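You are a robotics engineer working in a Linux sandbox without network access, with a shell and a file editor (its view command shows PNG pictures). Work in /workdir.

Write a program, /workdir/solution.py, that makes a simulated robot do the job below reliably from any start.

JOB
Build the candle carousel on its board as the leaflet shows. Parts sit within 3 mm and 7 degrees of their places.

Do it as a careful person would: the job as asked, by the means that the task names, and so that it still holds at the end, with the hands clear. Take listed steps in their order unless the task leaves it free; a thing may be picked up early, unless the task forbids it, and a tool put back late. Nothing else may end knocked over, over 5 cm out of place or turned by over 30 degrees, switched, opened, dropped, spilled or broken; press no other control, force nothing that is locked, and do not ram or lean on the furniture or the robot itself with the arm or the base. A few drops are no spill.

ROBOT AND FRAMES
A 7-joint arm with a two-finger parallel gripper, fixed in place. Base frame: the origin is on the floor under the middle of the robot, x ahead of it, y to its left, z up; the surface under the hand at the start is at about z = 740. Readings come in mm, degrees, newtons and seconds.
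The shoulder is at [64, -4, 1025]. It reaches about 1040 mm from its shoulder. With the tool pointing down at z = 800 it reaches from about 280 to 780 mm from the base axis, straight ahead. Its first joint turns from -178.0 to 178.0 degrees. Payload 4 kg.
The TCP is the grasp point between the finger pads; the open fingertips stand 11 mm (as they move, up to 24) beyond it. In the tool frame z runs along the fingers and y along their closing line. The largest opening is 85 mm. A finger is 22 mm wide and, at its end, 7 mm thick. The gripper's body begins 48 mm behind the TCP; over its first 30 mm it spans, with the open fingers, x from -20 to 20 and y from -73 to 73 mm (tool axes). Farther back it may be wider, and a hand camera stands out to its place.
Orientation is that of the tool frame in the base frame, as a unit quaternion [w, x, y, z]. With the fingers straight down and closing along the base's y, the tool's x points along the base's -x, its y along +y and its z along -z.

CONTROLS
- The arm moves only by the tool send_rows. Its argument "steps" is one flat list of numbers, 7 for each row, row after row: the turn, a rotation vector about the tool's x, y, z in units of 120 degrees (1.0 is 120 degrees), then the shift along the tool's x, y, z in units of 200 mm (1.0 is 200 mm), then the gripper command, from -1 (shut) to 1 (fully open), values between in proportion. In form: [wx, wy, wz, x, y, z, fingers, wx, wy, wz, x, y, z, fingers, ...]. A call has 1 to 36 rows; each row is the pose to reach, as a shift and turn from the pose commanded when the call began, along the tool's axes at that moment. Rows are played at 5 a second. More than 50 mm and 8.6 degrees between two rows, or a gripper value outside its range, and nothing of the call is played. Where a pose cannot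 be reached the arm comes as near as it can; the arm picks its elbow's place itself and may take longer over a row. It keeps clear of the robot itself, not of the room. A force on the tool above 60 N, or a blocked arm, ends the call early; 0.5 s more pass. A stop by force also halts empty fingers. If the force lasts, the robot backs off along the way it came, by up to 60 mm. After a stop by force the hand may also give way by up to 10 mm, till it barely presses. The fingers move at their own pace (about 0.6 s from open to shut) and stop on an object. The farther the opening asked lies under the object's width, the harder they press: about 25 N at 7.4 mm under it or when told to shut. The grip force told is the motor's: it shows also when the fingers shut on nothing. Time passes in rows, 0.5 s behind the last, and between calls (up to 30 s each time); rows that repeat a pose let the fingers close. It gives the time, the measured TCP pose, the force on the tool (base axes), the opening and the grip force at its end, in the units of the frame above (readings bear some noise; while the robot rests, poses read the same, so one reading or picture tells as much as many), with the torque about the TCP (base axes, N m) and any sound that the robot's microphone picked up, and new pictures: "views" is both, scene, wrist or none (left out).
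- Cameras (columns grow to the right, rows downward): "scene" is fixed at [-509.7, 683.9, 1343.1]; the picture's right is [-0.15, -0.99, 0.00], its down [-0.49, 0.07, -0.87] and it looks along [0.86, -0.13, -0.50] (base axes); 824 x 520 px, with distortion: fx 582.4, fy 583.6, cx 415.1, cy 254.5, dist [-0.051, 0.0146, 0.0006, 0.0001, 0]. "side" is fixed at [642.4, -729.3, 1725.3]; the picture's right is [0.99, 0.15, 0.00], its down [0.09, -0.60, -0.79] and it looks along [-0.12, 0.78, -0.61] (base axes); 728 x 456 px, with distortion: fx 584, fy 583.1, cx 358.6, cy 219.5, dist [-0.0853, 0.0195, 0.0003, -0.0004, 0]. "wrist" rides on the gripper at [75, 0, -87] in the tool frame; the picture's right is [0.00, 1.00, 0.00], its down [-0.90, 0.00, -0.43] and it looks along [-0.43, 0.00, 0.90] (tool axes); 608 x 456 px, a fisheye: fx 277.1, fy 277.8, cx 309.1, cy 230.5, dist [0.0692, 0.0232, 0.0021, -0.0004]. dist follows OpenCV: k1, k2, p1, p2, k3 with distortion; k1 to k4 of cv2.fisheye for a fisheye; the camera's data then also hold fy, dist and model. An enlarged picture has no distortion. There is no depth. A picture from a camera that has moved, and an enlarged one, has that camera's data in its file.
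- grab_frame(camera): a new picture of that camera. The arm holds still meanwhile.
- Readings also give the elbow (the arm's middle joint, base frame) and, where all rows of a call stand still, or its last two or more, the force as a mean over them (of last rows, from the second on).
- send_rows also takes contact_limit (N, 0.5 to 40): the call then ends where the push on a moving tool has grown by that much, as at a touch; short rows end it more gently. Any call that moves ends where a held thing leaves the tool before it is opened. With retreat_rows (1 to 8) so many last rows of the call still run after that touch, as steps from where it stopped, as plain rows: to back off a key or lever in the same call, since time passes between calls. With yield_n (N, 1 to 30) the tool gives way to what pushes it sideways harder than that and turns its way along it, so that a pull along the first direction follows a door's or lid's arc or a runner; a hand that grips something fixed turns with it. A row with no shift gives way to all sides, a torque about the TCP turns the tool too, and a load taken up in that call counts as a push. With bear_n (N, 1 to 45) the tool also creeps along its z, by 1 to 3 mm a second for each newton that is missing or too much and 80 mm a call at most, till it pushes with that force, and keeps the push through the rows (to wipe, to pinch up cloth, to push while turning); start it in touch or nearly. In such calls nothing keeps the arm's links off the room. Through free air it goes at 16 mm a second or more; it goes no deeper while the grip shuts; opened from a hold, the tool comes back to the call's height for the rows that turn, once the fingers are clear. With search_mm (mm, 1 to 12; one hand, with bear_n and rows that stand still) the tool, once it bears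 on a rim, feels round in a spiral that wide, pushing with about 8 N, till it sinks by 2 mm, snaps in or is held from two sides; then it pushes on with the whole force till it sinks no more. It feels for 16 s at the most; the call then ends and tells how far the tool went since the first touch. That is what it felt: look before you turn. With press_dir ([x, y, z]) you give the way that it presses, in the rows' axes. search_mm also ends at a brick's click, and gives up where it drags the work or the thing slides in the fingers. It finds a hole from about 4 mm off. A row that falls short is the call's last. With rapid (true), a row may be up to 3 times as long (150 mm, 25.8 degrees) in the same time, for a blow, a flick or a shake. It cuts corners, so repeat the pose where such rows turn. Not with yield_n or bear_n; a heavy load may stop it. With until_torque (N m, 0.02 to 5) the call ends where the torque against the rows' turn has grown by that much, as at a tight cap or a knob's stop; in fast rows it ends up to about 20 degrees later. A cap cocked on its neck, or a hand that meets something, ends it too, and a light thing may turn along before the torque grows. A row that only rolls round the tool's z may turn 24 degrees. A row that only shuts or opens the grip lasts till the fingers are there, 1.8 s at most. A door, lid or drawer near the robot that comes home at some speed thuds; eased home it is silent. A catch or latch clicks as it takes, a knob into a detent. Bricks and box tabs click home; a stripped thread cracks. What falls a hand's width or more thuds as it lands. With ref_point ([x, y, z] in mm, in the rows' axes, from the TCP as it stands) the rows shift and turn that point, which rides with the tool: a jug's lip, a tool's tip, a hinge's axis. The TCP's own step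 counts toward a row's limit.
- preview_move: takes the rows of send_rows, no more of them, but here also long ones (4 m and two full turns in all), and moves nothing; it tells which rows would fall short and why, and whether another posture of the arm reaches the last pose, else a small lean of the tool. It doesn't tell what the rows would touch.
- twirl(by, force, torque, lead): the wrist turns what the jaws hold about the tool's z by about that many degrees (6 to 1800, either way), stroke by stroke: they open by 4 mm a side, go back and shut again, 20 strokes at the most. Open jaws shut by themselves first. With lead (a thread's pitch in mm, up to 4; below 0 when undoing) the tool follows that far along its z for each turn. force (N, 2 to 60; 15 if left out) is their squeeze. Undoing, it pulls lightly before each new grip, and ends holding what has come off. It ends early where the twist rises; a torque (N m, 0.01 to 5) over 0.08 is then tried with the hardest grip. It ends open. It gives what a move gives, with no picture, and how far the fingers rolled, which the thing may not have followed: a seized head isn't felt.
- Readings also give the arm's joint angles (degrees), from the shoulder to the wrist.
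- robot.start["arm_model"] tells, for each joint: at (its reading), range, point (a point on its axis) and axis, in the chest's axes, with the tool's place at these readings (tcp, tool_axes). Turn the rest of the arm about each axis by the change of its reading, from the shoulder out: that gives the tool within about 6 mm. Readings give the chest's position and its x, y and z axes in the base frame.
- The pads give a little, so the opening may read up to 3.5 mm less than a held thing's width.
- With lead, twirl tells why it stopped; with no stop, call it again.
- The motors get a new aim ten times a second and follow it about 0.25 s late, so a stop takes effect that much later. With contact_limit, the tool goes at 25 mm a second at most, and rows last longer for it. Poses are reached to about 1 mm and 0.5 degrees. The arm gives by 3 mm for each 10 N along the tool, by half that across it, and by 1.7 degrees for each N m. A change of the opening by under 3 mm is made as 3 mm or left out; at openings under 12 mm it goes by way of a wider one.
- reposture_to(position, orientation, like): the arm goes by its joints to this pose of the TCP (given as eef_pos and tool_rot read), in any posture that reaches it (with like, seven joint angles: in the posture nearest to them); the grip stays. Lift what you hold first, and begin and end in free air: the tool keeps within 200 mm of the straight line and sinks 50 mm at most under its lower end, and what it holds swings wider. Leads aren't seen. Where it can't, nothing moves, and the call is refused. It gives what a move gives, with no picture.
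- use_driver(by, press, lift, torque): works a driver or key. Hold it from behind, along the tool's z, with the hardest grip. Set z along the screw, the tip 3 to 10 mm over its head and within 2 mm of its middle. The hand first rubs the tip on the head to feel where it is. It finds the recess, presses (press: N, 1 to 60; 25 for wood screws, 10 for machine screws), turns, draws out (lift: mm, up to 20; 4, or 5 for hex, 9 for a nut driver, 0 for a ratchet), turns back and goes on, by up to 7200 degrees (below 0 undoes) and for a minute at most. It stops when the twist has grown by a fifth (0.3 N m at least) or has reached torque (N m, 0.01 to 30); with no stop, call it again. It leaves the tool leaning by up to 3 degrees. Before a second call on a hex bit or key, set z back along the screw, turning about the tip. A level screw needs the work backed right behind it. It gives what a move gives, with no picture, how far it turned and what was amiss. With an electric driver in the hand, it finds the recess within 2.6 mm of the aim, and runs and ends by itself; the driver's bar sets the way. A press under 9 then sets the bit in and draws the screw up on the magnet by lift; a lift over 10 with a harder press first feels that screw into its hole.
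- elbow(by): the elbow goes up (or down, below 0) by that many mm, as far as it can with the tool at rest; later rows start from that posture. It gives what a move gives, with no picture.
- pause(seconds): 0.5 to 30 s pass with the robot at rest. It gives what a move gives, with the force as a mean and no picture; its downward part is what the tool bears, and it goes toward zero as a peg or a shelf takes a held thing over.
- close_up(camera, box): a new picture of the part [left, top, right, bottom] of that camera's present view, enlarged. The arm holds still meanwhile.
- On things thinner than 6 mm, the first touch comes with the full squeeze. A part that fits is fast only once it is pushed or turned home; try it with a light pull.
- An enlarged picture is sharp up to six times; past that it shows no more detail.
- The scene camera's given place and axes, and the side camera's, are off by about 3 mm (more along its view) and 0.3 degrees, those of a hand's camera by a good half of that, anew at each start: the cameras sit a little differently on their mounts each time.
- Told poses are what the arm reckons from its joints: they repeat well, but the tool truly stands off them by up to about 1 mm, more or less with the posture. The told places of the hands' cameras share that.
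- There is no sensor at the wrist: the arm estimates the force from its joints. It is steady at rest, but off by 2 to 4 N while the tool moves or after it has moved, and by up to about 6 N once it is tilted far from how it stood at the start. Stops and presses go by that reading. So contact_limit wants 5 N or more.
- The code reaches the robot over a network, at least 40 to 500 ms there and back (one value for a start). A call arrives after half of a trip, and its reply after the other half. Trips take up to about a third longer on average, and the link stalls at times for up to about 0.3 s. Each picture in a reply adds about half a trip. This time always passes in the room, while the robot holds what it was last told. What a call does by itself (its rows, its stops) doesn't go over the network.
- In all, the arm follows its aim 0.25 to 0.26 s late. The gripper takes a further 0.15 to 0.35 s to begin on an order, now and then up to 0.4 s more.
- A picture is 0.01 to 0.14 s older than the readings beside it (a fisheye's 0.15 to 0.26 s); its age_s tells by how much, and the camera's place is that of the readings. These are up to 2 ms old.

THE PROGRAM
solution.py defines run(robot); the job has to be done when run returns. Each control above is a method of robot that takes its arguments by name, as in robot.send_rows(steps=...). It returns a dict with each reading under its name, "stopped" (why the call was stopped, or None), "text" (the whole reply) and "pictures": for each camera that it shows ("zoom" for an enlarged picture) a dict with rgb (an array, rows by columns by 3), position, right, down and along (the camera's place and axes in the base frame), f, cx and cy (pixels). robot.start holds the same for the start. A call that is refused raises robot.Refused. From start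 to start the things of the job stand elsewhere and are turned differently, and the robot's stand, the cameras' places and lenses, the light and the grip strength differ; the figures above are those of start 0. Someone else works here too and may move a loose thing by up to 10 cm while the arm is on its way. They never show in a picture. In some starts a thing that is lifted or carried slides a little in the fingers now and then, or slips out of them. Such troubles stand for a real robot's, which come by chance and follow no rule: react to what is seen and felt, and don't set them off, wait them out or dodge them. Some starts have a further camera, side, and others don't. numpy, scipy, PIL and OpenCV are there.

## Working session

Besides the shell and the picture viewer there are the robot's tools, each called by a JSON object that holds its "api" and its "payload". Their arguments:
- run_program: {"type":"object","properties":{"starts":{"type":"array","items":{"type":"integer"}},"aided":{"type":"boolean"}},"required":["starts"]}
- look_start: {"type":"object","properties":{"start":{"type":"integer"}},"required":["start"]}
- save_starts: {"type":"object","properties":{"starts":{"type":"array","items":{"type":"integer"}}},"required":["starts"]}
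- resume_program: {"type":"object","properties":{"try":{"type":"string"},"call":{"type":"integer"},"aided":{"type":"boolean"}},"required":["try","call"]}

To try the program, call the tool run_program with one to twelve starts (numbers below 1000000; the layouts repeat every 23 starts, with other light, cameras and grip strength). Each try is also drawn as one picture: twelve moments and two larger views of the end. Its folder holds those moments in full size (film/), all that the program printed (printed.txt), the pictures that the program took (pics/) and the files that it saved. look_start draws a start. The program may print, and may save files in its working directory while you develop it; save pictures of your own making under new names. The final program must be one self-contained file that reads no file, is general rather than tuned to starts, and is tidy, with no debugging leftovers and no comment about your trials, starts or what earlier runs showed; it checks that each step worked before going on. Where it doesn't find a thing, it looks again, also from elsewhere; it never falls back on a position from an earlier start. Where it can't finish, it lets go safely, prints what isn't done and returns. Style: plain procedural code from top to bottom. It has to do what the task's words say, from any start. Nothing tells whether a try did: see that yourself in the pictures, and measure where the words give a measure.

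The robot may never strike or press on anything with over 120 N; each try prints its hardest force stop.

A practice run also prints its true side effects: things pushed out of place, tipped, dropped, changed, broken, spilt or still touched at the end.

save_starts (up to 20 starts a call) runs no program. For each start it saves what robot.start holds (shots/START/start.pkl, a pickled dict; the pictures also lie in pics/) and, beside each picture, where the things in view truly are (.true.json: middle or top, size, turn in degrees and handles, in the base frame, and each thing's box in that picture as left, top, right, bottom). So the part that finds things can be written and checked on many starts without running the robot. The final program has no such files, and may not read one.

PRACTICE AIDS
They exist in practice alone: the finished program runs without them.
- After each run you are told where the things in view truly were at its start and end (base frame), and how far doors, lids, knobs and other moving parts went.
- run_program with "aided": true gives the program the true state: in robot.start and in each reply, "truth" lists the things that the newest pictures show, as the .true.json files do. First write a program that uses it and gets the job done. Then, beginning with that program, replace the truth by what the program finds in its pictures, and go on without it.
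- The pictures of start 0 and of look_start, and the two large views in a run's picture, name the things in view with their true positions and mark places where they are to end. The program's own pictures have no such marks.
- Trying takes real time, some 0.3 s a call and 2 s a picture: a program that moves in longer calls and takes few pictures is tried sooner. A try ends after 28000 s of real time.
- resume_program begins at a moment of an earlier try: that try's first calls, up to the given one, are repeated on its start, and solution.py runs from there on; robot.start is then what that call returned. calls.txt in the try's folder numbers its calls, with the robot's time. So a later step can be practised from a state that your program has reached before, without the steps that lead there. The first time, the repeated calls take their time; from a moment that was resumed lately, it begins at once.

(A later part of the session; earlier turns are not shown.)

```bash
cd /workdir && cat src/d_vision.py
```

```text
# ---------------------------------------------------------------- pictures

def make_view(picture, tool, opening):
    R = Rotation.from_matrix(np.array([picture["right"], picture["down"], picture["along"]]).T).as_matrix()
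    rgb = np.ascontiguousarray(picture["rgb"])
    view = dict(told=pose(R, picture["position"]), tool=tool, opening=opening, levels=[rgb], maps={},
                f=np.array([picture["f"], picture.get("fy") or picture["f"]], float),
                centre=np.array([picture["cx"], picture["cy"]], float), size=np.array(rgb.shape[1::-1]),
                bend=picture["dist"] if picture.get("model") == "fisheye" else None)
    for _ in range(3):
        view["levels"].append(cv2.pyrDown(view["levels"][-1]))
    return view


def camera(view):
    return view["told"] @ S["mount"]


def project(view, points):
    Y = apply(inverse(camera(view)), points)
    if view["bend"] is None:
        return Y[..., :2] / np.maximum(Y[..., 2:], 1.0) * view["f"] + view["centre"]
    r = np.hypot(Y[..., 0], Y[..., 1]) + 1e-9
    a = np.minimum(np.arctan2(r, Y[..., 2]), 1.5)
    k1, k2, k3, k4 = view["bend"]
    b = a * a
    return Y[..., :2] * (a * (1 + b * (k1 + b * (k2 + b * (k3 + b * k4)))) / r)[..., None] * view["f"] + view["centre"]


def sight_lines(view, pixels):
    p = (np.asarray(pixels, float) - view["centre"]) / view["f"]
    if view["bend"] is None:
        return unit(np.c_[p, np.ones(len(p))]) @ camera(view)[:3, :3].T
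    grid = np.linspace(0, 1.5, 300)
    r = np.linalg.norm(p, axis=1)
    a = np.interp(r, grid * np.polyval([*view["bend"][::-1], 1], grid * grid), grid)
    return np.c_[unit(p) * np.sin(a)[:, None], np.cos(a)] @ camera(view)[:3, :3].T


def on_level(view, pixels, z):
    eye, rays = camera(view)[:3, 3], sight_lines(view, pixels)
    return eye + rays * ((z - eye[2]) / np.minimum(rays[:, 2], -0.05))[:, None]


def in_frame(view, pixels, margin=4):
    inside = ((pixels > margin) & (pixels < view["size"] - 1 - margin)).all(-1)
    if view["bend"] is not None:
        inside &= np.linalg.norm(pixels - view["centre"], axis=-1) < 315
    return inside


def behind_hand(view, points):
    if view["tool"] is None:
        return np.zeros(len(points), bool)
    boxes = hand_boxes(view["opening"])[:6] + [-1, 1, 0, 1, -1, 1]
    boxes = np.vstack([boxes, boxes * [1, 1, -1, -1, 1, 1]])
    back = inverse(view["tool"])
    eye = apply(back, camera(view)[:3, 3])
    rays = (apply(back, points) - eye)[:, None] + 1e-9
    a, b = (boxes[:, ::2] - eye) / rays, (boxes[:, 1::2] - eye) / rays
    enter, leave = np.minimum(a, b).max(2), np.maximum(a, b).min(2)
    return ((enter < leave) & (enter > 0) & (enter < 1)).any(1)


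def behind_things(view, points, things):
    hidden = np.zeros(len(points), bool)
    for thing in things:
        shape, back = thing["kind"]["shape"], inverse(thing["T"])
        eye = apply(back, camera(view)[:3, 3])
        rays = apply(back, points) - eye
        near = np.linalg.norm(np.cross(unit(rays), shape["middle"] - eye), axis=1) < shape["radius"]
        for solid in shape["solids"] if near.any() else []:
            hidden[near] |= ray_entry(solid, eye, rays[near]) < 1 - 2.0 / np.linalg.norm(rays[near], axis=1)
    return hidden


def in_sight(view, points, things=()):
    return in_frame(view, project(view, points)) & ~behind_hand(view, points) & ~behind_things(view, points, things)


def likeness(rgb, paint):
    """From 0 to 1, how well colours (rows x columns x 3) pass for a paint, or for one paint a row."""
    hsv = cv2.cvtColor(rgb.astype(np.float32) / S["grey"], cv2.COLOR_RGB2HSV)
    hue, saturation, value = wrap(hsv[..., 0] - 120) + 120, hsv[..., 1], hsv[..., 2]
    paint = np.reshape(paint, (-1, 1))
    low, high, fade, least, chroma = np.moveaxis(PAINTS[paint], -1, 0)
    like = (np.clip(np.minimum(hue - low, high - hue) / fade + 1, 0, 1)
            * np.clip((saturation / least - 0.6) / 0.4, 0, 1) * np.clip((saturation * value / chroma - 0.6) / 0.4, 0, 1))
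    like = np.where(paint == METAL, np.clip((0.35 - saturation) / 0.15, 0, 1), like)
    return np.where(paint == WHITE, np.clip((value * (1 - 1.5 * saturation) - 0.75) / 0.65, 0, 1), like)


def paint_map(view, paint):
    if paint not in view["maps"]:
        like = likeness(cv2.GaussianBlur(view["levels"][0], (0, 0), 0.7), paint)
        view["maps"][paint] = cv2.GaussianBlur((255 * like).astype(np.uint8), (0, 0), 1.0)
    return view["maps"][paint]


def read_map(view, paint, pixels):
    p = np.clip(np.rint(pixels).astype(int), 0, view["size"] - 1)
    return paint_map(view, paint)[p[..., 1], p[..., 0]] / np.float32(255)


# ---------------------------------------------------------------- fitting a shape to pictures

def seen_outline(kind, T, view, things, most):
    rows = outline_points(kind["shape"], apply(inverse(T), camera(view)[:3, 3]), most)
    return rows[in_sight(view, apply(T, rows[:, :3]), things)] if len(rows) else rows


def find_edges(view, T, rows, reach):
    """Looks for the edge that belongs to each outline point, up to reach (mm) either side of it.
    Gives the points, their outward directions, the edges' offsets in mm, a trust and mm per pixel."""
    X, N = apply(T, rows[:, :3]), rows[:, 3:6] @ T[:3, :3].T
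    u = project(view, X)
    n = project(view, X + 0.02 * N) - u
    size = 0.02 / np.linalg.norm(n, axis=1)
    n = unit(n)
    span = max(reach / np.median(size), 2.5)
    level = int(np.clip(np.log2(span / 5), 0, 3))
    count = int(min(np.ceil(2 * span / 2 ** level), 40))
    t = 0.5 * np.arange(-count - 6, count + 7)
    rgb = np.zeros((len(u), len(t), 3), np.float32)
    for aside in (-1.2, 0, 1.2):
        P = ((u / 2 ** level + aside * n[:, ::-1] * [1, -1])[:, None] + n[:, None] * t[:, None]).astype(np.float32)
        rgb += cv2.remap(view["levels"][level], P[..., 0], P[..., 1], cv2.INTER_LINEAR, borderMode=cv2.BORDER_REPLICATE)
    rgb /= 3
    paint, inner = rows[:, 6].astype(int)[:, None], rows[:, 7:8]
    step = (rgb[:, 8:-4] - rgb[:, 4:-8]) / np.sqrt(rgb[:, 6:-6].mean(2, keepdims=True) + 40)
    rise = step.mean(2)
    strength = np.sqrt(rise ** 2 + 3 * step.var(2))
    like = ndimage.uniform_filter1d(likeness(rgb, paint), 3, axis=1)
    inside, outside = like[:, 1:-11], like[:, 11:-1]
    fitting = (0.1 + 0.9 * inside) * (1 - 0.75 * outside * (1 - inner))
    fitting = np.where(paint == WHITE, np.where(inside > outside + 0.03, 1.0, 0.35), fitting)
    fitting = np.where(paint == METAL, 0.15, fitting)
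    fitting = np.where(paint == HOLE, np.where(rise > 0, 0.8, 0.1), fitting)
    peak = (strength >= np.roll(strength, 1, 1)) & (strength >= np.roll(strength, -1, 1))
    peak[:, [0, -1]] = False
    t = t[6:-6]
    worth = peak * fitting * strength / (strength + 1.0)
    k = (worth * np.exp(-0.7 * (t / t[-1]) ** 2)).argmax(1).clip(1, len(t) - 2)
    i = np.arange(len(u))
    a, b, c = strength[i, k - 1], strength[i, k], strength[i, k + 1]
    offset = (t[k] + 0.5 * np.clip(0.5 * (a - c) / (a - 2 * b + c - 1e-9), -1, 1)) * 2 ** level * size
    return X, N, offset, worth[i, k] * in_frame(view, u), size


def solve_step(J, offsets, trust, scale, stiffness, pull):
    """Robust least squares: J x = offsets, with x drawn toward pull."""
    x = np.zeros(J.shape[1])
    for soft in (2.0, 1.4, 1.0, 1.0, 1.0):
        weight = trust / (1 + ((offsets - J @ x) / (soft * scale)) ** 2) ** 2
        x = np.linalg.solve(J.T @ (J * weight[:, None]) + np.diag(stiffness), J.T @ (weight * offsets) + stiffness * pull)
    return x


def nudged(T, pivot, x):
    return shift(*(pivot + x[:3])) @ pose(spin(np.radians(x[3:6]))) @ shift(*-pivot) @ T


def fit(kind, T, views, things=(), reach=5.0, give=(6, 6, 6, 10, 10, 10), play=0.4, most=160):
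    """Moves a pose until the part's outline lies on the edges in the views. give: how far the
    pose is free to move (mm, degrees); play: how far each view's own place may be off.
    Gives the pose and the share of the outline that was found."""
    first, middle = T, kind["shape"]["middle"]
    stiffness = 1 / np.r_[give, np.full(3 * len(views), play)] ** 2
    drift, share = np.zeros((len(views), 3)), 0.0
    finest = min(np.linalg.norm(camera(v)[:3, 3] - apply(T, middle)) / v["f"][0] for v in views)
    last = min(reach, max(3 * finest, 0.6))
    for turn_number, r in enumerate(np.geomspace(reach, last, 6).tolist() + [last]):
        if turn_number % 2 == 0:
            outlines = [seen_outline(kind, T, v, things, most) for v in views]
        if sum(map(len, outlines)) < 12:
            return T, 0.0
        pivot, terms = apply(T, middle), []
        for k, (view, rows) in enumerate(zip(views, outlines)):
            if len(rows):
                X, N, offset, trust, size = find_edges(view, moved(T, drift[k]), rows, r)
                J = np.zeros((len(X), len(stiffness)))
                J[:, :3], J[:, 3:6], J[:, 6 + 3 * k:9 + 3 * k] = N, np.radians(np.cross(X - pivot, N)), N
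                terms.append((J, offset, trust, size, rows[:, 6], rows[:, 7], np.full(len(X), 400 / len(X))))
        J, offset, trust, size, paint, inner, cap = map(np.concatenate, zip(*terms))
        scale = np.maximum(0.35 * r, np.hypot(size, 0.15))
        pull = np.r_[apply(first, middle) - pivot, np.degrees(rotvec(first[:3, :3] @ T[:3, :3].T)), -drift.ravel()]
        x = solve_step(J, offset, trust * (1 - 0.5 * inner) * np.minimum(scale ** -2, cap), scale, stiffness, pull)
        T, drift = nudged(T, pivot, x), drift + x[6:].reshape(-1, 3)
        found = (np.abs(offset - J @ x) < np.hypot(1.2 * size, 0.25)) * np.clip(trust / 0.3, 0, 1)
        counts = np.where(paint == METAL, 0.1, 1 - inner)
        share = found @ counts / (counts.sum() + 4)
    return T, share


def filled(kind, T, views, things=()):
    """The share of the part's own paint that shows where it should."""
    skin = kind["shape"]["skin"]
    skin = skin[skin[:, 6] == kind["paint"]]
    skin = skin[::len(skin) // 150 + 1]
    X, total, area = apply(T, skin[:, :3]), 3.0, 3.0
    for view in views:
        facing = np.einsum("ij,ij->i", skin[:, 3:6] @ T[:3, :3].T, unit(camera(view)[:3, 3] - X))
        facing = facing * (facing > 0.3) * in_sight(view, X, things)
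        pixels = np.clip(project(view, X).round().astype(int), 0, view["size"] - 1)
        rgb = view["levels"][0][pixels[None, :, 1], pixels[None, :, 0]]
        if kind["paint"] == WHITE and view["bend"] is None:
            rgb = rgb * np.clip(255 / np.percentile(view["levels"][3].min(2) + 1.0, 97), 1, 1.6)
        total += facing @ np.minimum(1.4 * likeness(rgb, kind["paint"])[0], 1)
        area += facing.sum()
    return total / area


def turned_to_marks(kind, T, views, things=()):
    """The turn about its own axis at which a part's holes lie on the darkest spots."""
    edges = kind["shape"]["edges"]
    rims = edges[(edges[:, 12] == HOLE) & (edges[:, 6:9] @ T[2, :3] > 0.5)]
    if not len(rims):
        return T
    inside, outside = rims[:, :3] - 1.5 * rims[:, 9:12], rims[:, :3] + 2.5 * rims[:, 9:12]
    turns = [T @ turn("z", a) for a in np.arange(0, 360 / kind["count"], 3 if kind["round"] else 45)]
    scores = np.zeros(len(turns))
    for view in views:
        light = np.log(view["levels"][0].max(2) + 20.0)
        points = np.array([[apply(A, ring) for ring in (inside, outside)] for A in turns])
        seen = in_sight(view, points[:, 0].reshape(-1, 3), things).reshape(len(turns), -1)
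        p = np.clip(project(view, points).round().astype(int), 0, view["size"] - 1)
        values = light[p[..., 1], p[..., 0]]
        scores += (np.clip(values[:, 1] - values[:, 0], -0.6, 0.6) * seen).sum(1)
    return turns[scores.argmax()]


# ---------------------------------------------------------------- searching pictures for parts

def template(kind, eye):
    """Outline points in the part's own paint and their outward directions, roughly as seen from eye."""
    key = tuple(np.rint(unit(eye - kind["shape"]["middle"]) * 4).astype(int))
    if key not in kind["outlines"]:
        rows = outline_points(kind["shape"], kind["shape"]["middle"] + 280 * unit(np.add(key, 0.01)), 120)
        rows = rows[(rows[:, 6] == kind["paint"]) & (rows[:, 7] == 0)]
        if len(rows) < 12:
            rows = np.c_[np.tile(kind["shape"]["middle"], (12, 1)), np.zeros((12, 5))]
        kind["outlines"][key] = rows[np.linspace(0, len(rows), 48, endpoint=False).astype(int), :6]
    return kind["outlines"][key]


def either_side(view, kind, poses, rows):
    """Pixels just inside and just outside the outline, for many poses at once."""
    X = rows[..., :3] @ poses[:, :3, :3].transpose(0, 2, 1) + poses[:, None, :3, 3]
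    u = project(view, X)
    n = unit(project(view, X + rows[..., 3:6] @ poses[:, :3, :3].transpose(0, 2, 1)) - u)
    return u - 2.2 * n, u + 3.0 * n


def contrast(kind, inside, outside):
    gain = 5 if kind["paint"] == WHITE else 1.5
    return np.clip(gain * (inside - outside), -0.3, 1) * np.minimum(2 * inside, 1) * 0.75 + 0.25 * inside


def search_turns(kind, any_way):
    """Ways in which a loose part commonly lies, or may lie at all, about a point in its paint,
    with that point's height over the support."""
    shape = kind["shape"]
    skin = shape["skin"][shape["skin"][:, 6] == kind["paint"], :3]
    anchor = np.array([60, 0, 6]) if kind["name"] == "vane" else skin.mean(0)
    turns, heights = [], []
    for rest in kind["rests"]:
        if not any_way and min(angle(rest[2, :3], up) for up in kind["ups"]) > 15:
            continue
        span = np.linalg.norm(apply(rest, shape["corners"] - anchor)[:, :2], axis=1).max()
        if kind["round"] and abs(rest[2, 2]) > 0.99:
            leans = [(0, 0)] + [(a, yaw) for a in (18, 36) for yaw in range(0, 360, 40) if shape["radius"] < 55]
            ways = [turn("z", yaw) @ turn("y", a) @ rest for a, yaw in leans]
        else:
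            whole = {"base": 45, "beam": 180}.get(kind["name"], 360)
            ways = [turn("z", yaw) @ rest for yaw in np.arange(0, whole, min(230 / span, 20))]
        turns += [T @ shift(*-anchor) for T in ways]
        heights += [-apply(rest, shape["corners"] - anchor)[:, 2].min()] * len(ways)
    return np.array(turns), np.array(heights)


def sightings(kind, view, allowed, level, any_way):
    """Rough poses, each with a score, of what looks like the part in one view.
    allowed tells which points of the plane z = level are to be searched."""
    if any_way not in kind["turns"]:
        kind["turns"][any_way] = search_turns(kind, any_way)
    turns, heights = kind["turns"][any_way]
    like, eye = paint_map(view, kind["paint"]), camera(view)[:3, 3]
    flat = np.pad(like, 400).ravel()
    spacing = 4 if kind["paint"] == WHITE else 3
    pixels = np.argwhere(like[::spacing, ::spacing] > 130)[:, ::-1] * spacing
    points = on_level(view, pixels, level + 10)
    pixels = pixels[allowed(points) & in_sight(view, points)] if len(pixels) else pixels
    tiles = pixels // 36 @ [1, 100]
    found = []
    for tile in np.unique(tiles):
        seeds = pixels[tiles == tile]
        if len(seeds) < 3:
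            continue
        middle = seeds.mean(0, keepdims=True)
        poses = turns.copy()
        poses[:, :3, 3] += on_level(view, middle, level + heights)
        eyes = np.einsum("kji,kj->ki", poses[:, :3, :3], eye - poses[:, :3, 3])
        rows = np.array([template(kind, e) for e in eyes])
        inside, outside = (np.rint(np.clip(p - middle, -399, 399)).astype(np.int32) @ np.int32([1, like.shape[1] + 800])
                           for p in either_side(view, kind, poses, rows))
        at = ((seeds + 400) @ [1, like.shape[1] + 800]).astype(np.int32)
        rough = flat[at[:, None, None] + inside[:, ::4]].sum(2, np.int16)
        rough -= flat[at[:, None, None] + outside[:, ::4]].sum(2, np.int16) // 2
        i, k = np.unravel_index(np.argsort(-rough, axis=None)[:500], rough.shape)
        scores = contrast(kind, flat[at[i, None] + inside[k]] / 255, flat[at[i, None] + outside[k]] / 255).mean(1)
        for best in np.argsort(-scores)[:40:4]:
            if scores[best] > 0.4:
                place = on_level(view, seeds[i[best], None], level + heights[k[best]])[0]
                found.append((scores[best], moved(turns[k[best]], place), view))
    return found


def settle(kind, T, views, things, along):
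    """Random search near a rough pose for the best contrast in all views; along is the line of
    sight on which it was found."""
    chance = np.random.default_rng(1)
    middle, best = kind["shape"]["middle"], 0.0
    for spread in (1.0, 0.6, 0.35):
        poses = np.repeat(T[None], 200, 0)
        pivot = apply(T, middle)
        R = Rotation.from_rotvec(chance.normal(size=(200, 3)) * spread * [0.16, 0.16, 0.05]).as_matrix()
        by = (chance.normal(size=(200, 3)) * 1.5 + chance.normal(size=(200, 1)) * 10 * along) * spread
        R[:20] = np.eye(3)
        by[:20] = np.linspace(-27, 30, 20)[:, None] * along * spread
        poses[:, :3, :3] = R @ T[:3, :3]
        poses[:, :3, 3] = pivot + by - poses[:, :3, :3] @ middle
        total, count = np.zeros(200), 8
        for view in views:
            rows = template(kind, apply(inverse(T), camera(view)[:3, 3]))
            rows = rows[in_sight(view, apply(T, rows[:, :3]), things)]
            inside, outside = (read_map(view, kind["paint"], p) for p in either_side(view, kind, poses, rows))
            total, count = total + contrast(kind, inside, outside).sum(1), count + len(rows)
        T, best = poses[total.argmax()], total.max() / count
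    return T, best


def middle_of(thing):
    return apply(thing["T"], thing["kind"]["shape"]["middle"])


def gap(kind, A, B):
    """How far the part's body lies apart in two poses, whichever way round a round part is."""
    shape = kind["shape"]
    if kind["round"]:
        ends = shape["middle"] + np.outer([-1, 1], UP) * shape["radius"] * 0.8
        return np.linalg.norm(apply(A, ends) - apply(B, ends), axis=1).max()
    corners = shape["corners"][::4]
    return min(np.linalg.norm(apply(A, corners) - apply(B @ twin, corners), axis=1).max() for twin in kind["twins"])


def doubles(thing, other, views):
    """Whether a part lies in another one, or shows in the very same place in all the views."""
    skin, shape = thing["kind"]["shape"]["skin"], other["kind"]["shape"]
    X = apply(thing["T"], skin[::len(skin) // 100 + 1, :3])
    points = apply(inverse(other["T"]), X)
    if np.linalg.norm(points - shape["middle"], axis=1).min() > shape["radius"] + 30:
        return False
    if np.mean(np.min([depth_outside(s, points) for s in shape["solids"]], axis=0) < 2.0) > 0.35:
        return True
    return thing["kind"]["paint"] == other["kind"]["paint"] and all(
        behind_things(v, X + 60 * unit(X - camera(v)[:3, 3]), [other]).mean() > 0.7 for v in views)


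def best_views(views, point, count=3):
    near = [v for v in views if in_sight(v, point[None])[0] and unit(camera(v)[:3, 3] - point)[2] > 0.55]
    return sorted(near, key=lambda v: np.linalg.norm(camera(v)[:3, 3] - point))[:count]


def judged(kind, T, views, things, reach=5.0):
    """A part fitted from a rough pose, with its score."""
    T, share = fit(kind, T, views, things, reach, most=90)
    if kind["count"] > 2 and share > 0.3:
        T = turned_to_marks(kind, T, views, things)
    return dict(kind=kind, T=T, score=share * min(filled(kind, T, views, things) / 0.8, 1), seat=None)


def detect(kind, views, things, allowed, level, guesses=(), any_way=False):
    """All that passes for the part in the views and is none of the known things, best first."""
    rough = []
    for view in views:
        def its_own(points, view=view):
            distances = [np.linalg.norm(points - camera(v)[:3, 3], axis=1) + 999 * ~in_sight(v, points) for v in views]
            mine = np.linalg.norm(points - camera(view)[:3, 3], axis=1)
            unknown = ~behind_things(view, points - 30 * unit(camera(view)[:3, 3] - points),
                                     [t for t in things if t["kind"]["paint"] == kind["paint"]])
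            return allowed(points) & unknown & (mine < 1.08 * np.min(distances, axis=0))
        rough += sightings(kind, view, its_own, level, any_way)
    rough = [(2.0, T, None) for T in guesses] + sorted(rough, key=lambda r: -r[0])
    tried, found = [], []
    for score, T, view in rough:
        middle = apply(T, kind["shape"]["middle"])
        near = best_views(views, middle)
        crowd = [t for t in found if np.linalg.norm(middle_of(t) - middle) < 25]
        if (not near or len(tried) > 70 + len(guesses) or len(crowd) > 3 or any(t["score"] > 0.85 for t in crowd)
                or any(gap(kind, T, other) < 9 for other in tried)):
            continue
        tried.append(T)
        if view is not None:
            T, score = settle(kind, T, near, things, unit(camera(view)[:3, 3] - middle))
        if score > 0.42:
            found.append(judged(kind, T, near, things))
        log("   try", kind["name"], middle.round(), round(score, 2), round(found[-1]["score"], 2) if score > 0.42 else "")  # DBG
    kept = []
    for thing in sorted(found, key=lambda t: -t["score"]):
        near = best_views(views, middle_of(thing))
        if thing["score"] > 0.4 and not any(doubles(thing, other, near) for other in kept + list(things)):
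            kept.append(thing)
    return kept


def calibrate(base, views):
    """Fits the base's pose and the hand camera's true place on its mount together, from views of
    the base with the hand turned in different ways. Gives the share of the outline that fits."""
    stiffness = 1 / np.r_[9, 9, 9, 0.05, 0.05, 3, 1.5, 1.5, 1.5, 0.2, 0.2, 0.2, np.full(3 * len(views), 0.35)] ** 2
    drift = np.zeros((len(views), 3))
    for reach in (7, 5, 4, 3, 2, 1.4, 1, 0.8, 0.8):
        T, terms = base["T"], []
        for k, view in enumerate(views):
            X, N, offset, trust, size = find_edges(view, moved(T, drift[k]), seen_outline(base["kind"], T, view, (), 400), reach)
            sideways = N @ camera(view)[:3, :3]
            J = np.zeros((len(X), len(stiffness)))
            J[:, :3], J[:, 3:6], J[:, 12 + 3 * k:15 + 3 * k] = N, np.radians(np.cross(X - T[:3, 3], N)), N
            J[:, 6:9], J[:, 9:12] = -sideways, -np.radians(np.cross(apply(inverse(camera(view)), X), sideways))
            terms.append((J, offset, trust, size))
        J, offset, trust, size = map(np.concatenate, zip(*terms))
        scale = np.maximum(0.35 * reach, np.hypot(size, 0.15))
        pull = -np.r_[0, 0, 0, np.degrees(rotvec(swing(UP, T[:3, 2])))[:2], 0, S["mount"][:3, 3],
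                      np.degrees(rotvec(S["mount"][:3, :3])), drift.ravel()]
        x = solve_step(J, offset, 0.3 * trust / scale ** 2, scale, stiffness, pull)
        base["T"], drift = nudged(T, T[:3, 3], x), drift + x[12:].reshape(-1, 3)
        S["mount"] = S["mount"] @ pose(spin(np.radians(x[9:12])), x[6:9])
    return np.mean(np.abs(offset - J @ x) < 0.5)
```

```bash
cd /workdir && cat src/e_arm.py src/f_plan.py
```

```text
# ---------------------------------------------------------------- the arm

def learn_arm():
    """Link lengths, from the arm's model with all joints turned back to zero."""
    start = S["robot"].start
    model = start["arm_model"]
    points = np.array(model["point"] + [model["tcp"]], float) + start["chest position"]
    for k in range(6, -1, -1):
        R = spin(unit(model["axis"][k]) * -np.radians(model["at"][k]))
        points[k + 1:] = (points[k + 1:] - points[k]) @ R.T + points[k]
    heights = points[:, 2]
    S["arm"] = dict(shoulder=np.array([*points[0, :2], heights[1]]), side=points[5, 1] - points[0, 1],
                    upper=heights[3] - heights[1], fore=heights[5] - heights[3], hand=heights[7] - heights[5])


def joints_for(T):
    """Joint angles of the elbow-up posture for one tool pose or many; stretched out where the arm is too short."""
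    arm = S["arm"]
    upper, fore = arm["upper"], arm["fore"]
    x, y, z = (T[..., :3, 3] - arm["hand"] * T[..., :3, 2] - arm["shoulder"]).T
    out = np.sqrt(np.maximum(x * x + y * y - arm["side"] ** 2, 1.0))
    q4 = np.arccos(np.clip((out * out + z * z - upper ** 2 - fore ** 2) / (2 * upper * fore), -1, 1))
    q1 = np.arctan2(y, x) - np.arctan2(arm["side"], out)
    q2 = np.arctan2(out, z) - np.arctan2(fore * np.sin(q4), upper + fore * np.cos(q4))
    c1, s1, c2, s2 = np.cos(q1), np.sin(q1), np.cos(q2 + q4), np.sin(q2 + q4)
    forearm = np.array([[c1 * c2, s1 * c2, -s2], [-s1, c1, 0 * c1], [c1 * s2, s1 * s2, c2]])
    M = np.einsum("ij...,...jk->ik...", forearm, T[..., :3, :3])
    q5, q6 = -np.arctan2(M[1, 2], M[0, 2]), np.arccos(np.clip(M[2, 2], -1, 1))
    return np.degrees([q1, q2, 0 * q1, q4, q5, q6, -np.arctan2(-M[2, 1], M[2, 0])])


def tool_for(q):
    arm = S["arm"]
    return (shift(*arm["shoulder"]) @ turn("z", q[0]) @ shift(0, arm["side"], 0) @ turn("y", q[1])
            @ shift(0, 0, arm["upper"]) @ turn("y", q[3]) @ shift(0, 0, arm["fore"]) @ turn("z", -q[4])
            @ turn("y", q[5]) @ turn("z", 180 - q[6]) @ shift(0, 0, arm["hand"]))


def ease(T):
    """How many degrees the nearest joint has left to its working limit at a tool pose."""
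    q = joints_for(T)
    return np.min([q[3] - 14, 141 - q[3], 105 - abs(q[4]), q[5] - 14, 113 - q[5], 166 - abs(q[6])], axis=0)


def take_reading(reply):
    w, x, y, z = reply["tool_rot"]
    S["reading"] = reply
    S["tool"] = pose(Rotation.from_quat([x, y, z, w]).as_matrix(), reply["eef_pos"])
    log("reading", reply["time"], S["tool"][:3, 3], reply["wrist_force"], reply["opening"], reply["grasp_force"], reply["joint angles"], reply["stopped"], [l for l in reply["text"].split("\n") if l.split(":")[0] not in QUIET])  # DBG
    return reply


def rows_for(start, poses):
    rows = []
    for T in poses:
        step = inverse(start) @ T
        rows += [*np.degrees(rotvec(step[:3, :3])) / 120, *step[:3, 3] / 200, S["width"] / 42.5 - 1]
    return [float(v) for v in rows]


def play(poses, **options):
    """Sends tool poses as rows, in as many calls as needed. False when a call was cut short."""
    while poses:
        count = 1
        while count < min(36, len(poses)) and apart(S["aim"], poses[count])[1] < 160:
            count += 1
        now, poses = poses[:count], poses[count:]
        extra = {k: v for k, v in options.items() if k != "views" or not poses}
        reply = take_reading(S["robot"].send_rows(steps=rows_for(S["aim"], now), **extra))
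        distance, degrees = apart(S["tool"], now[-1])
        log("   aim error", (S["tool"][:3, 3] - now[-1][:3, 3]).round(1), round(degrees, 2), len(now), extra)  # DBG
        if reply["stopped"] or distance > 12 or degrees > 4:
            line = [between(a, b, s) for a, b in zip([S["aim"]] + now, now) for s in np.linspace(0, 1, 11)]
            S["aim"] = min(line, key=lambda T: np.dot(apart(T, S["tool"]), (1, 2)))
            if np.dot(apart(S["aim"], S["tool"]), (1, 2)) > 9:
                S["aim"] = S["tool"]
            return False
        S["aim"] = now[-1]
    return True


def paced(poses, speed, rate=8.0):
    """Rows along a path of poses, at most speed (mm) and rate (degrees) apart, eased at both ends."""
    gaps = [apart(a, b) for a, b in zip(poses, poses[1:])]
    clock = np.r_[0, np.cumsum([max(d / speed, a / rate) + 1e-9 for d, a in gaps])]
    count = int(np.ceil(clock[-1]))
    steps = np.ones(count) if count < 3 else np.r_[0.5, np.ones(count - 1), 0.5]
    rows = []
    for t in np.cumsum(steps) / steps.sum() * clock[-1]:
        k = min(np.searchsorted(clock, t), len(gaps))
        rows.append(between(poses[k - 1], poses[k], (t - clock[k - 1]) / (clock[k] - clock[k - 1])))
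    return rows


def move(T, speed=40.0, rest=0, **options):
    """A straight move, then so many rows at rest."""
    return play(paced([S["aim"], T], speed) + [T] * rest, **options)


def set_fingers(width, rest=2):
    S["width"] = float(np.clip(width, 0, 85))
    play([S["aim"]] * rest)


def aim_for(T):
    """The aim that brings the tool to a near pose, allowing for how it stands off its aim now."""
    return T @ inverse(S["tool"]) @ S["aim"]


def sweep(A, B):
    """Tool poses from A to B with all joints turning evenly."""
    a, b = joints_for(A), joints_for(B)
    if apart(A, S["aim"])[1] < 20:
        a[6] = S["reading"]["joint angles"][6] + wrap(a[6] - S["reading"]["joint angles"][6])
    count = int(max(np.abs(b - a).max() / 10, apart(A, B)[0] / 30)) + 2
    return [A] + [tool_for(a + (b - a) * k / count) for k in range(1, count)] + [B]


# ---------------------------------------------------------------- room for the hand

BACK = 45.0  # how far behind a grip the hand stands before and after it
PICK_TILT, PLACE_TILT = 62.0, 70.0


class Trouble(Exception):
    """A step did not work."""


def others(*these):
    return [t for t in S["things"] if all(t is not this for this in these)]


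def loose(kind=None):
    return [t for t in others(S["held"]) if "holds" in t["kind"] and t["seat"] is None
            and (kind is None or t["kind"] is kind)]


def cloud_of(thing):
    return apply(thing["T"], thing["kind"]["cloud"])


def on_board(points):
    return apply(inverse(S["board"]), points)


def ground(points):
    """Height of the base, the board or the table under points."""
    x, y, _ = np.abs(np.moveaxis(on_board(points), -1, 0))
    level = np.where((x < BOARD[0] + 1) & (y < BOARD[1] + 1), BOARD_TOP, TABLE_TOP)
    return S["board"][2, 3] + np.where(np.hypot(x, y) < 96, 0.0, level)


def obstacles(things, *places):
    """Points on the things and the fixed surroundings, closely spaced near the given places."""
    cloud = np.vstack([S["room"]] + [cloud_of(t) for t in things])
    cloud = cloud[cloud[:, 2] > ground(cloud) + 0.5]
    near = np.zeros(len(cloud), bool)
    for place in places:
        near |= np.linalg.norm(cloud - place, axis=1) < 90
    rim = apply(S["board"], S["rim"])
    return np.vstack([cloud[near], cloud[~near][thinned(cloud[~near], 7.0)], rim])


def swept_boxes(width, spare=0.0, back=0.0):
    """The hand's boxes as it comes in from so far back and shuts by spare, with a margin round its body."""
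    boxes, shut = hand_boxes(width + spare), hand_boxes(width)
    boxes[:, [2, 5]] = shut[:, [2, 5]]
    boxes[:, 4] -= back
    boxes[2:5] += [-1, 1, 0, 1, 0, 1]
    boxes[5:] += [-3, 3, 0, 3, -3, 3]
    boxes[5:, 2] = -50
    return boxes


def hand_gap(T, boxes, cloud):
    """How far the points lie from the hand at T, up to 25 mm."""
    P = (cloud - T[:3, 3]) @ T[:3, :3]
    P[:, 1] = np.abs(P[:, 1])
    P = P[(P[:, 2] < 50) & (P[:, 1] < 105) & (np.abs(P[:, 0] - 22) < 105)][:, None]
    return np.maximum(boxes[:, ::2] - P, P - boxes[:, 1::2]).max(2).min(initial=25.0)


def ground_gap(tools, boxes):
    """How far the hand stands over the ground, for one tool pose or many."""
    corners = np.array([(b[i], side * b[3], b[5]) for b in boxes for i in (0, 1) for side in (1, -1)])
    points = corners @ np.swapaxes(tools[..., :3, :3], -1, -2) + tools[..., None, :3, 3]
    return (points[..., 2] - ground(points)).min(-1)


def crowding(gap, wanted):
    return np.where(gap < 0.8, np.inf, 2.0 * np.clip(1 - gap / wanted, 0, 1) ** 2)


# ---------------------------------------------------------------- choosing grips

def likenesses(kind):
    """The turns that bring a part onto itself."""
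    return np.array(kind["twins"] if kind["count"] else [turn("z", a) for a in range(0, 360, 15)])


def grips_of(kind):
    """The ways to hold a part: the tool's pose in the part's frame, the width held and a cost."""
    if "grips" in kind:
        return kind["grips"]
    grips = []
    for hold, a, side in itertools.product(kind["holds"], range(0, 360, 15), (1, -1)):
        width, y, z = hold["width"], side * hold["axis"], spin(hold["axis"] * np.radians(a)) @ X_AXIS
        R = np.c_[np.cross(y, z), y, z]
        if kind["round"] and side < 0 and hold["axis"] is Y_AXIS:
            continue
        flat = hold["points"] @ R
        pads = swept_boxes(width)[:2] + [-1, 1, 0.7, 0, 0, 1]
        rest = np.vstack([swept_boxes(width)[2:], swept_boxes(width + 5, 5, BACK)])
        for depth, aside in itertools.product((5, 6.5, 8, 9.5, 12, 15, 20), (0, -5, 5)):
            tip, x = flat[:, 2].min() + depth, flat[:, 0].mean() + aside
            under = flat[(np.abs(flat[:, 0] - x) < 9.5) & (flat[:, 2] < tip - 1.4)]
            spread = np.linalg.norm(np.ptp(under, axis=0)) if len(under) else 0
            G = pose(R, R @ [x, flat[:, 1].mean(), tip - tip_reach(width)])
            if spread < 3.5 or hand_gap(G, pads, kind["cloud"]) < 0 or hand_gap(G, rest, kind["cloud"]) < 0.3:
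                continue
            end_on = kind["count"] == 0 and angle(apply(G, S["eye"][:3, 3]), UP) < 14
            cost = (hold["cost"] + 5 / (1 + spread) + 0.05 * abs(under[:, 0].mean() - x) + 1.5 * end_on
                    + 0.15 * max(0, 5 - (tip - under[:, 2].mean())))
            turns = range(0, 360 // kind["count"], 15) if kind["count"] > 2 else [0]
            grips += [dict(G=turn("z", t) @ G, width=width, cost=cost) for t in turns]
    kind["grips"] = grips
    return grips


def tilt_cost(down, most):
    """down: the downward part of the tool's z."""
    tilt = np.degrees(np.arccos(np.clip(down, -1, 1)))
    return np.where(tilt > most, np.inf, (tilt / 45) ** 2)


def best_stand(grip, poses, extra, cloud, rise, most, bound=30.0):
    """Of the poses of a part, the one at which the hand can best take it or leave it with this grip.
    Gives the cost, the pose's index and the spare opening; None where none is under the bound."""
    tools, width = poses @ grip["G"], grip["width"]
    costs = extra + tilt_cost(-tools[:, 2, 2], most)
    open_ones = np.flatnonzero(costs < bound)
    tools, costs = tools[open_ones], costs[open_ones]
    slack = np.min([ease(T) for T in (tools, tools @ shift(0, 0, -BACK), moved(tools, rise * UP))], axis=0)
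    costs += np.where(slack < 0, np.inf, 1.5 * np.clip(1 - slack / 20, 0, 1) ** 2) + np.abs(joints_for(tools)[6]) / 500
    best = None
    for spare, surcharge in ((10.0, 0.0), (5.0, 0.6)):
        boxes, shut = swept_boxes(width, spare, BACK), swept_boxes(width)
        least = costs + surcharge + crowding(ground_gap(tools, boxes), 4.0)
        for k in np.argsort(least):
            if least[k] > bound - 0.05:
                break
            gap = hand_gap(tools[k], boxes, cloud)
            for dz in (10, 22, 38, 60):
                if least[k] + crowding(gap, 7.0) < bound:
                    gap = min(gap, hand_gap(moved(tools[k], dz * UP), shut, cloud))
            if least[k] + crowding(gap, 7.0) < bound:
                bound = least[k] + crowding(gap, 7.0)
                best = (bound, open_ones[k], spare)
    return best


def taken_as(thing):
    """Poses (pose, cost) as which a part can be taken: a round one with its y level, and a vane
    also a little rolled, since the fingers roll its block square as they shut."""
    T = thing["T"]
    if thing["kind"]["name"] == "vane":
        return [(T @ shift(0, 0, 6) @ turn("x", a) @ shift(0, 0, -6), abs(a) / 8) for a in (0, -12, 12, -24, 24)]
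    return [(T if thing["kind"]["count"] else T @ turn("z", heading(T[2])), 0.0)]


def spread_out(kind, targets):
    """Poses and costs of the targets (pose, cost) in all turns that look alike."""
    twins = likenesses(kind)
    return np.concatenate([T @ twins for T, _ in targets]), np.repeat([cost for _, cost in targets], len(twins))


def plan_move(thing, targets, things, rise=30.0):
    """The best way to take a part and leave it at one of the targets (pose, cost); None where there is none."""
    if not targets:
        return None
    kind, grips = thing["kind"], grips_of(thing["kind"])
    (starts, surcharge), (ends, extra) = spread_out(kind, taken_as(thing)), spread_out(kind, targets)
    pointing, own = np.array([g["G"][:3, 2] for g in grips]), np.array([g["cost"] for g in grips])
    taking = (tilt_cost(-pointing @ starts[:, 2, :3].T, PICK_TILT) + surcharge).min(1)
    leaving = (tilt_cost(-pointing @ ends[:, 2, :3].T, PLACE_TILT) + extra).min(1)
    plan, bound, cloud = None, 30.0, None
    for i in np.argsort(own + taking + leaving):
        if own[i] + taking[i] + leaving[i] > bound - 0.2:
            break
        if cloud is None:
            cloud = obstacles(things, middle_of(thing), thing["T"][:3, 3], *[T[:3, 3] for T, _ in targets])
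        take = best_stand(grips[i], starts, surcharge, cloud, 30.0, PICK_TILT, bound - own[i] - leaving[i])
        leave = take and best_stand(grips[i], ends, extra, cloud, rise, PLACE_TILT, bound - own[i] - take[0])
        if leave:
            bound = own[i] + take[0] + leave[0]
            plan = dict(grips[i], cost=bound, tool=starts[take[1]] @ grips[i]["G"], spare=take[2])
            plan.update(place=ends[leave[1]] @ grips[i]["G"], parts=(own[i], take[0], leave[0]))  # DBG
    return plan


def can_take(thing, things):
    return plan_move(thing, taken_as(thing), things) is not None


def free_places(thing):
    """Steady poses (pose, cost) for a part on clear stretches of the board, in easy reach."""
    kind, B = thing["kind"], S["board"]
    taken = cKDTree(np.vstack([on_board(cloud_of(t))[::3, :2] for t in others(thing)] + [1.0 * S["rim"][:, :2]]))
    spots = np.stack(np.meshgrid(np.arange(-350, 351, 14.0), np.arange(-140, 141, 14.0), [BOARD_TOP]), -1).reshape(-1, 3)
    bother = (np.abs(np.linalg.norm((apply(B, spots) - S["arm"]["shoulder"])[:, :2], axis=1) - 500) / 8
              + np.linalg.norm(spots - on_board(middle_of(thing)), axis=1) / 40)
    places = []
    for rest in kind["rests"][1:] if kind["name"] == "tree" else kind["rests"]:
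        usual = min(angle(rest[2, :3], up) for up in kind["ups"]) < 20
        for yaw in [0] if kind["round"] and abs(rest[2, 2]) > 0.99 else range(0, 360, 45):
            T = turn("z", yaw) @ rest @ shift(*-kind["shape"]["middle"])
            T = moved(T, -apply(T, kind["shape"]["corners"])[:, 2].min() * UP)
            points = apply(T, kind["cloud"])
            points = points[thinned(points[:, :2], 14.0), :2]
            room = taken.query(spots[:, None, :2] + points)[0].min(1)
            k = np.argmax(np.where(room > 18, np.minimum(room, 50) - bother, -np.inf))
            if room[k] > 18:
                places.append((B @ moved(T, spots[k]), 2.0 * (not usual) + max(0, 40 - room[k]) / 30))
    return places


def ways_on(thing, seat):
    """Places to lay a part down: first those from which one move takes it to its seat, then two, then three."""
    places, targets, rise = free_places(thing), [(goal_of(seat), 0.0)], thing["kind"]["sink"] + 15.0
    for _ in range(3):
        plans = [plan_move(dict(thing, T=T), targets, others(thing), rise) for T, _ in places]
        targets, rise = [(T, cost + plan["cost"]) for (T, cost), plan in zip(places, plans) if plan], 30.0
        places = [place for place, plan in zip(places, plans) if not plan]
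        yield targets


def in_the_way(kind, T, but):
    """Loose parts that lie on top of a part at this pose, or in it."""
    points = apply(T, kind["cloud"])
    column = cKDTree(points[:, :2])
    found = []
    for other in loose():
        cloud = cloud_of(other)
        distance, k = column.query(cloud[:, :2], distance_upper_bound=2.0)
        over = cloud[np.isfinite(distance), 2] - points[k[np.isfinite(distance)], 2]
        if other is not but and len(over) > 8 and np.median(over) > 0:
            found.append(other)
    return found


# ---------------------------------------------------------------- going from place to place

def room_at(T, cloud, tree):
    """How much room the hand and what it holds have at a tool pose."""
    boxes = swept_boxes(max(S["width"], S["reading"]["opening"]))
    gap = min(hand_gap(T, boxes, cloud), ground_gap(T, boxes))
    if S["held"]:
        points = S["held"]["kind"]["cloud"]
        points = apply(T @ S["grip"], points[::len(points) // 150 + 1])
        gap = min(gap, tree.query(points, distance_upper_bound=25)[0].min() - 2, (points[:, 2] - ground(points)).min())
    return gap


def way_up(T, level, cloud, tree):
    """A pose at about that height which a straight move from T reaches with room to spare."""
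    least = min(room_at(T, cloud, tree) - 1.5, 5.0)
    outward = unit((T[:3, 3] - S["arm"]["shoulder"]) * [1, 1, 0])
    for way, out in itertools.product((UP, UP - T[:3, 2], -T[:3, 2]), (0, -25, 25, -60, 60, -110)):
        top = moved(T, way * max(level - T[2, 3], 0) / max(way[2], 0.3) + out * outward)
        shares = np.linspace(1, 0, int(apart(T, top)[0] / 12) + 1, endpoint=False)
        if ease(top) > -3 and all(room_at(between(T, top, s), cloud, tree) > least for s in shares):
            return top
    return None


def travel(B, **options):
    """Goes up, across and down to a tool pose, no higher than is needed to pass everything."""
    A = S["aim"]
    cloud = obstacles(others(S["held"]), A[:3, 3], B[:3, 3])
    tree = cKDTree(cloud)
    for level in np.arange(min(A[2, 3], B[2, 3]), S["board"][2, 3] + 480, 25):
        a, b = way_up(A, level, cloud, tree), way_up(B, level, cloud, tree)
        if a is not None and b is not None and all(room_at(T, cloud, tree) > 16 for T in sweep(a, b)):
            break
    else:
        raise Trouble("no clear way for the hand")
    speed = 32.0 if S["held"] else 45.0
    log("travel", A[:3, 3], B[:3, 3], level, joints_for(B))  # DBG
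    rows = paced([A, a], 25.0) + paced(sweep(a, b), speed) + [b] + paced([b, B], 25.0) + [B] * 2
    if not play(rows, **options):
        raise Trouble("the hand was stopped on its way")
    if np.dot(apart(S["aim"], S["tool"]), (1, 2)) > 3.0:
        S["aim"] = between(S["aim"], S["tool"], 0.7)
    if abs(S["reading"]["joint angles"][2]) > 20:
        take_reading(S["robot"].elbow(by=200))
        play([S["aim"]] * 2, **options)


def viewpoint(points, distance, unlike=(), skip=None, lean=0.0, least=0.0):
    """A tool pose from which the hand camera sees the points well, and from another side than from
    the places in unlike. lean: the wanted angle between the line of sight and the vertical.
    least: the lowest height for the TCP."""
    middle = (points.min(0) + points.max(0)) / 2
    points = points[::len(points) // 40 + 1]
    near = [t for t in others(skip) if "holds" in t["kind"] and np.linalg.norm(middle_of(t) - middle) < 220]
    ahead = turn("x", 180) @ turn("y", 8) @ shift(*-S["eye"][:3, 3])
    rolls = np.array([turn("z", a) @ ahead for a in range(0, 360, 20)])
    now = joints_for(S["aim"])[:, None]
    tools, costs = [], []
    for tilt, bearing in [(0, 0)] + list(itertools.product((17, 34, 48), range(0, 360, 40))):
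        out = turn("z", bearing)[:3, :3] @ turn("y", tilt)[:3, 2]
        eye = pose(swing(UP, out), middle + distance * out)
        hidden = behind_things(dict(told=eye), points, near).mean()
        alike = sum(max(0, 33 - angle(out, other - middle)) for other in unlike)
        T = eye @ rolls
        slack = ease(T)
        tools.append(T)
        costs.append(4 * hidden + alike / 8 + (abs(tilt - lean) / 35) ** 2 + np.abs(joints_for(T) - now).max(0) / 120
                     + np.where((slack < 2) | (T[:, 2, 3] < least), np.inf, np.clip(1 - slack / 20, 0, 1)))
    tools, costs = np.concatenate(tools), np.concatenate(costs)
    cloud, boxes = obstacles(others(S["held"])), swept_boxes(max(S["width"], S["reading"]["opening"]))
    for k in np.argsort(costs)[:np.isfinite(costs).sum()]:
        if min(hand_gap(tools[k], boxes, cloud), ground_gap(tools[k], boxes)) > 20:
            return tools[k]
    raise Trouble("no place to look from")
```

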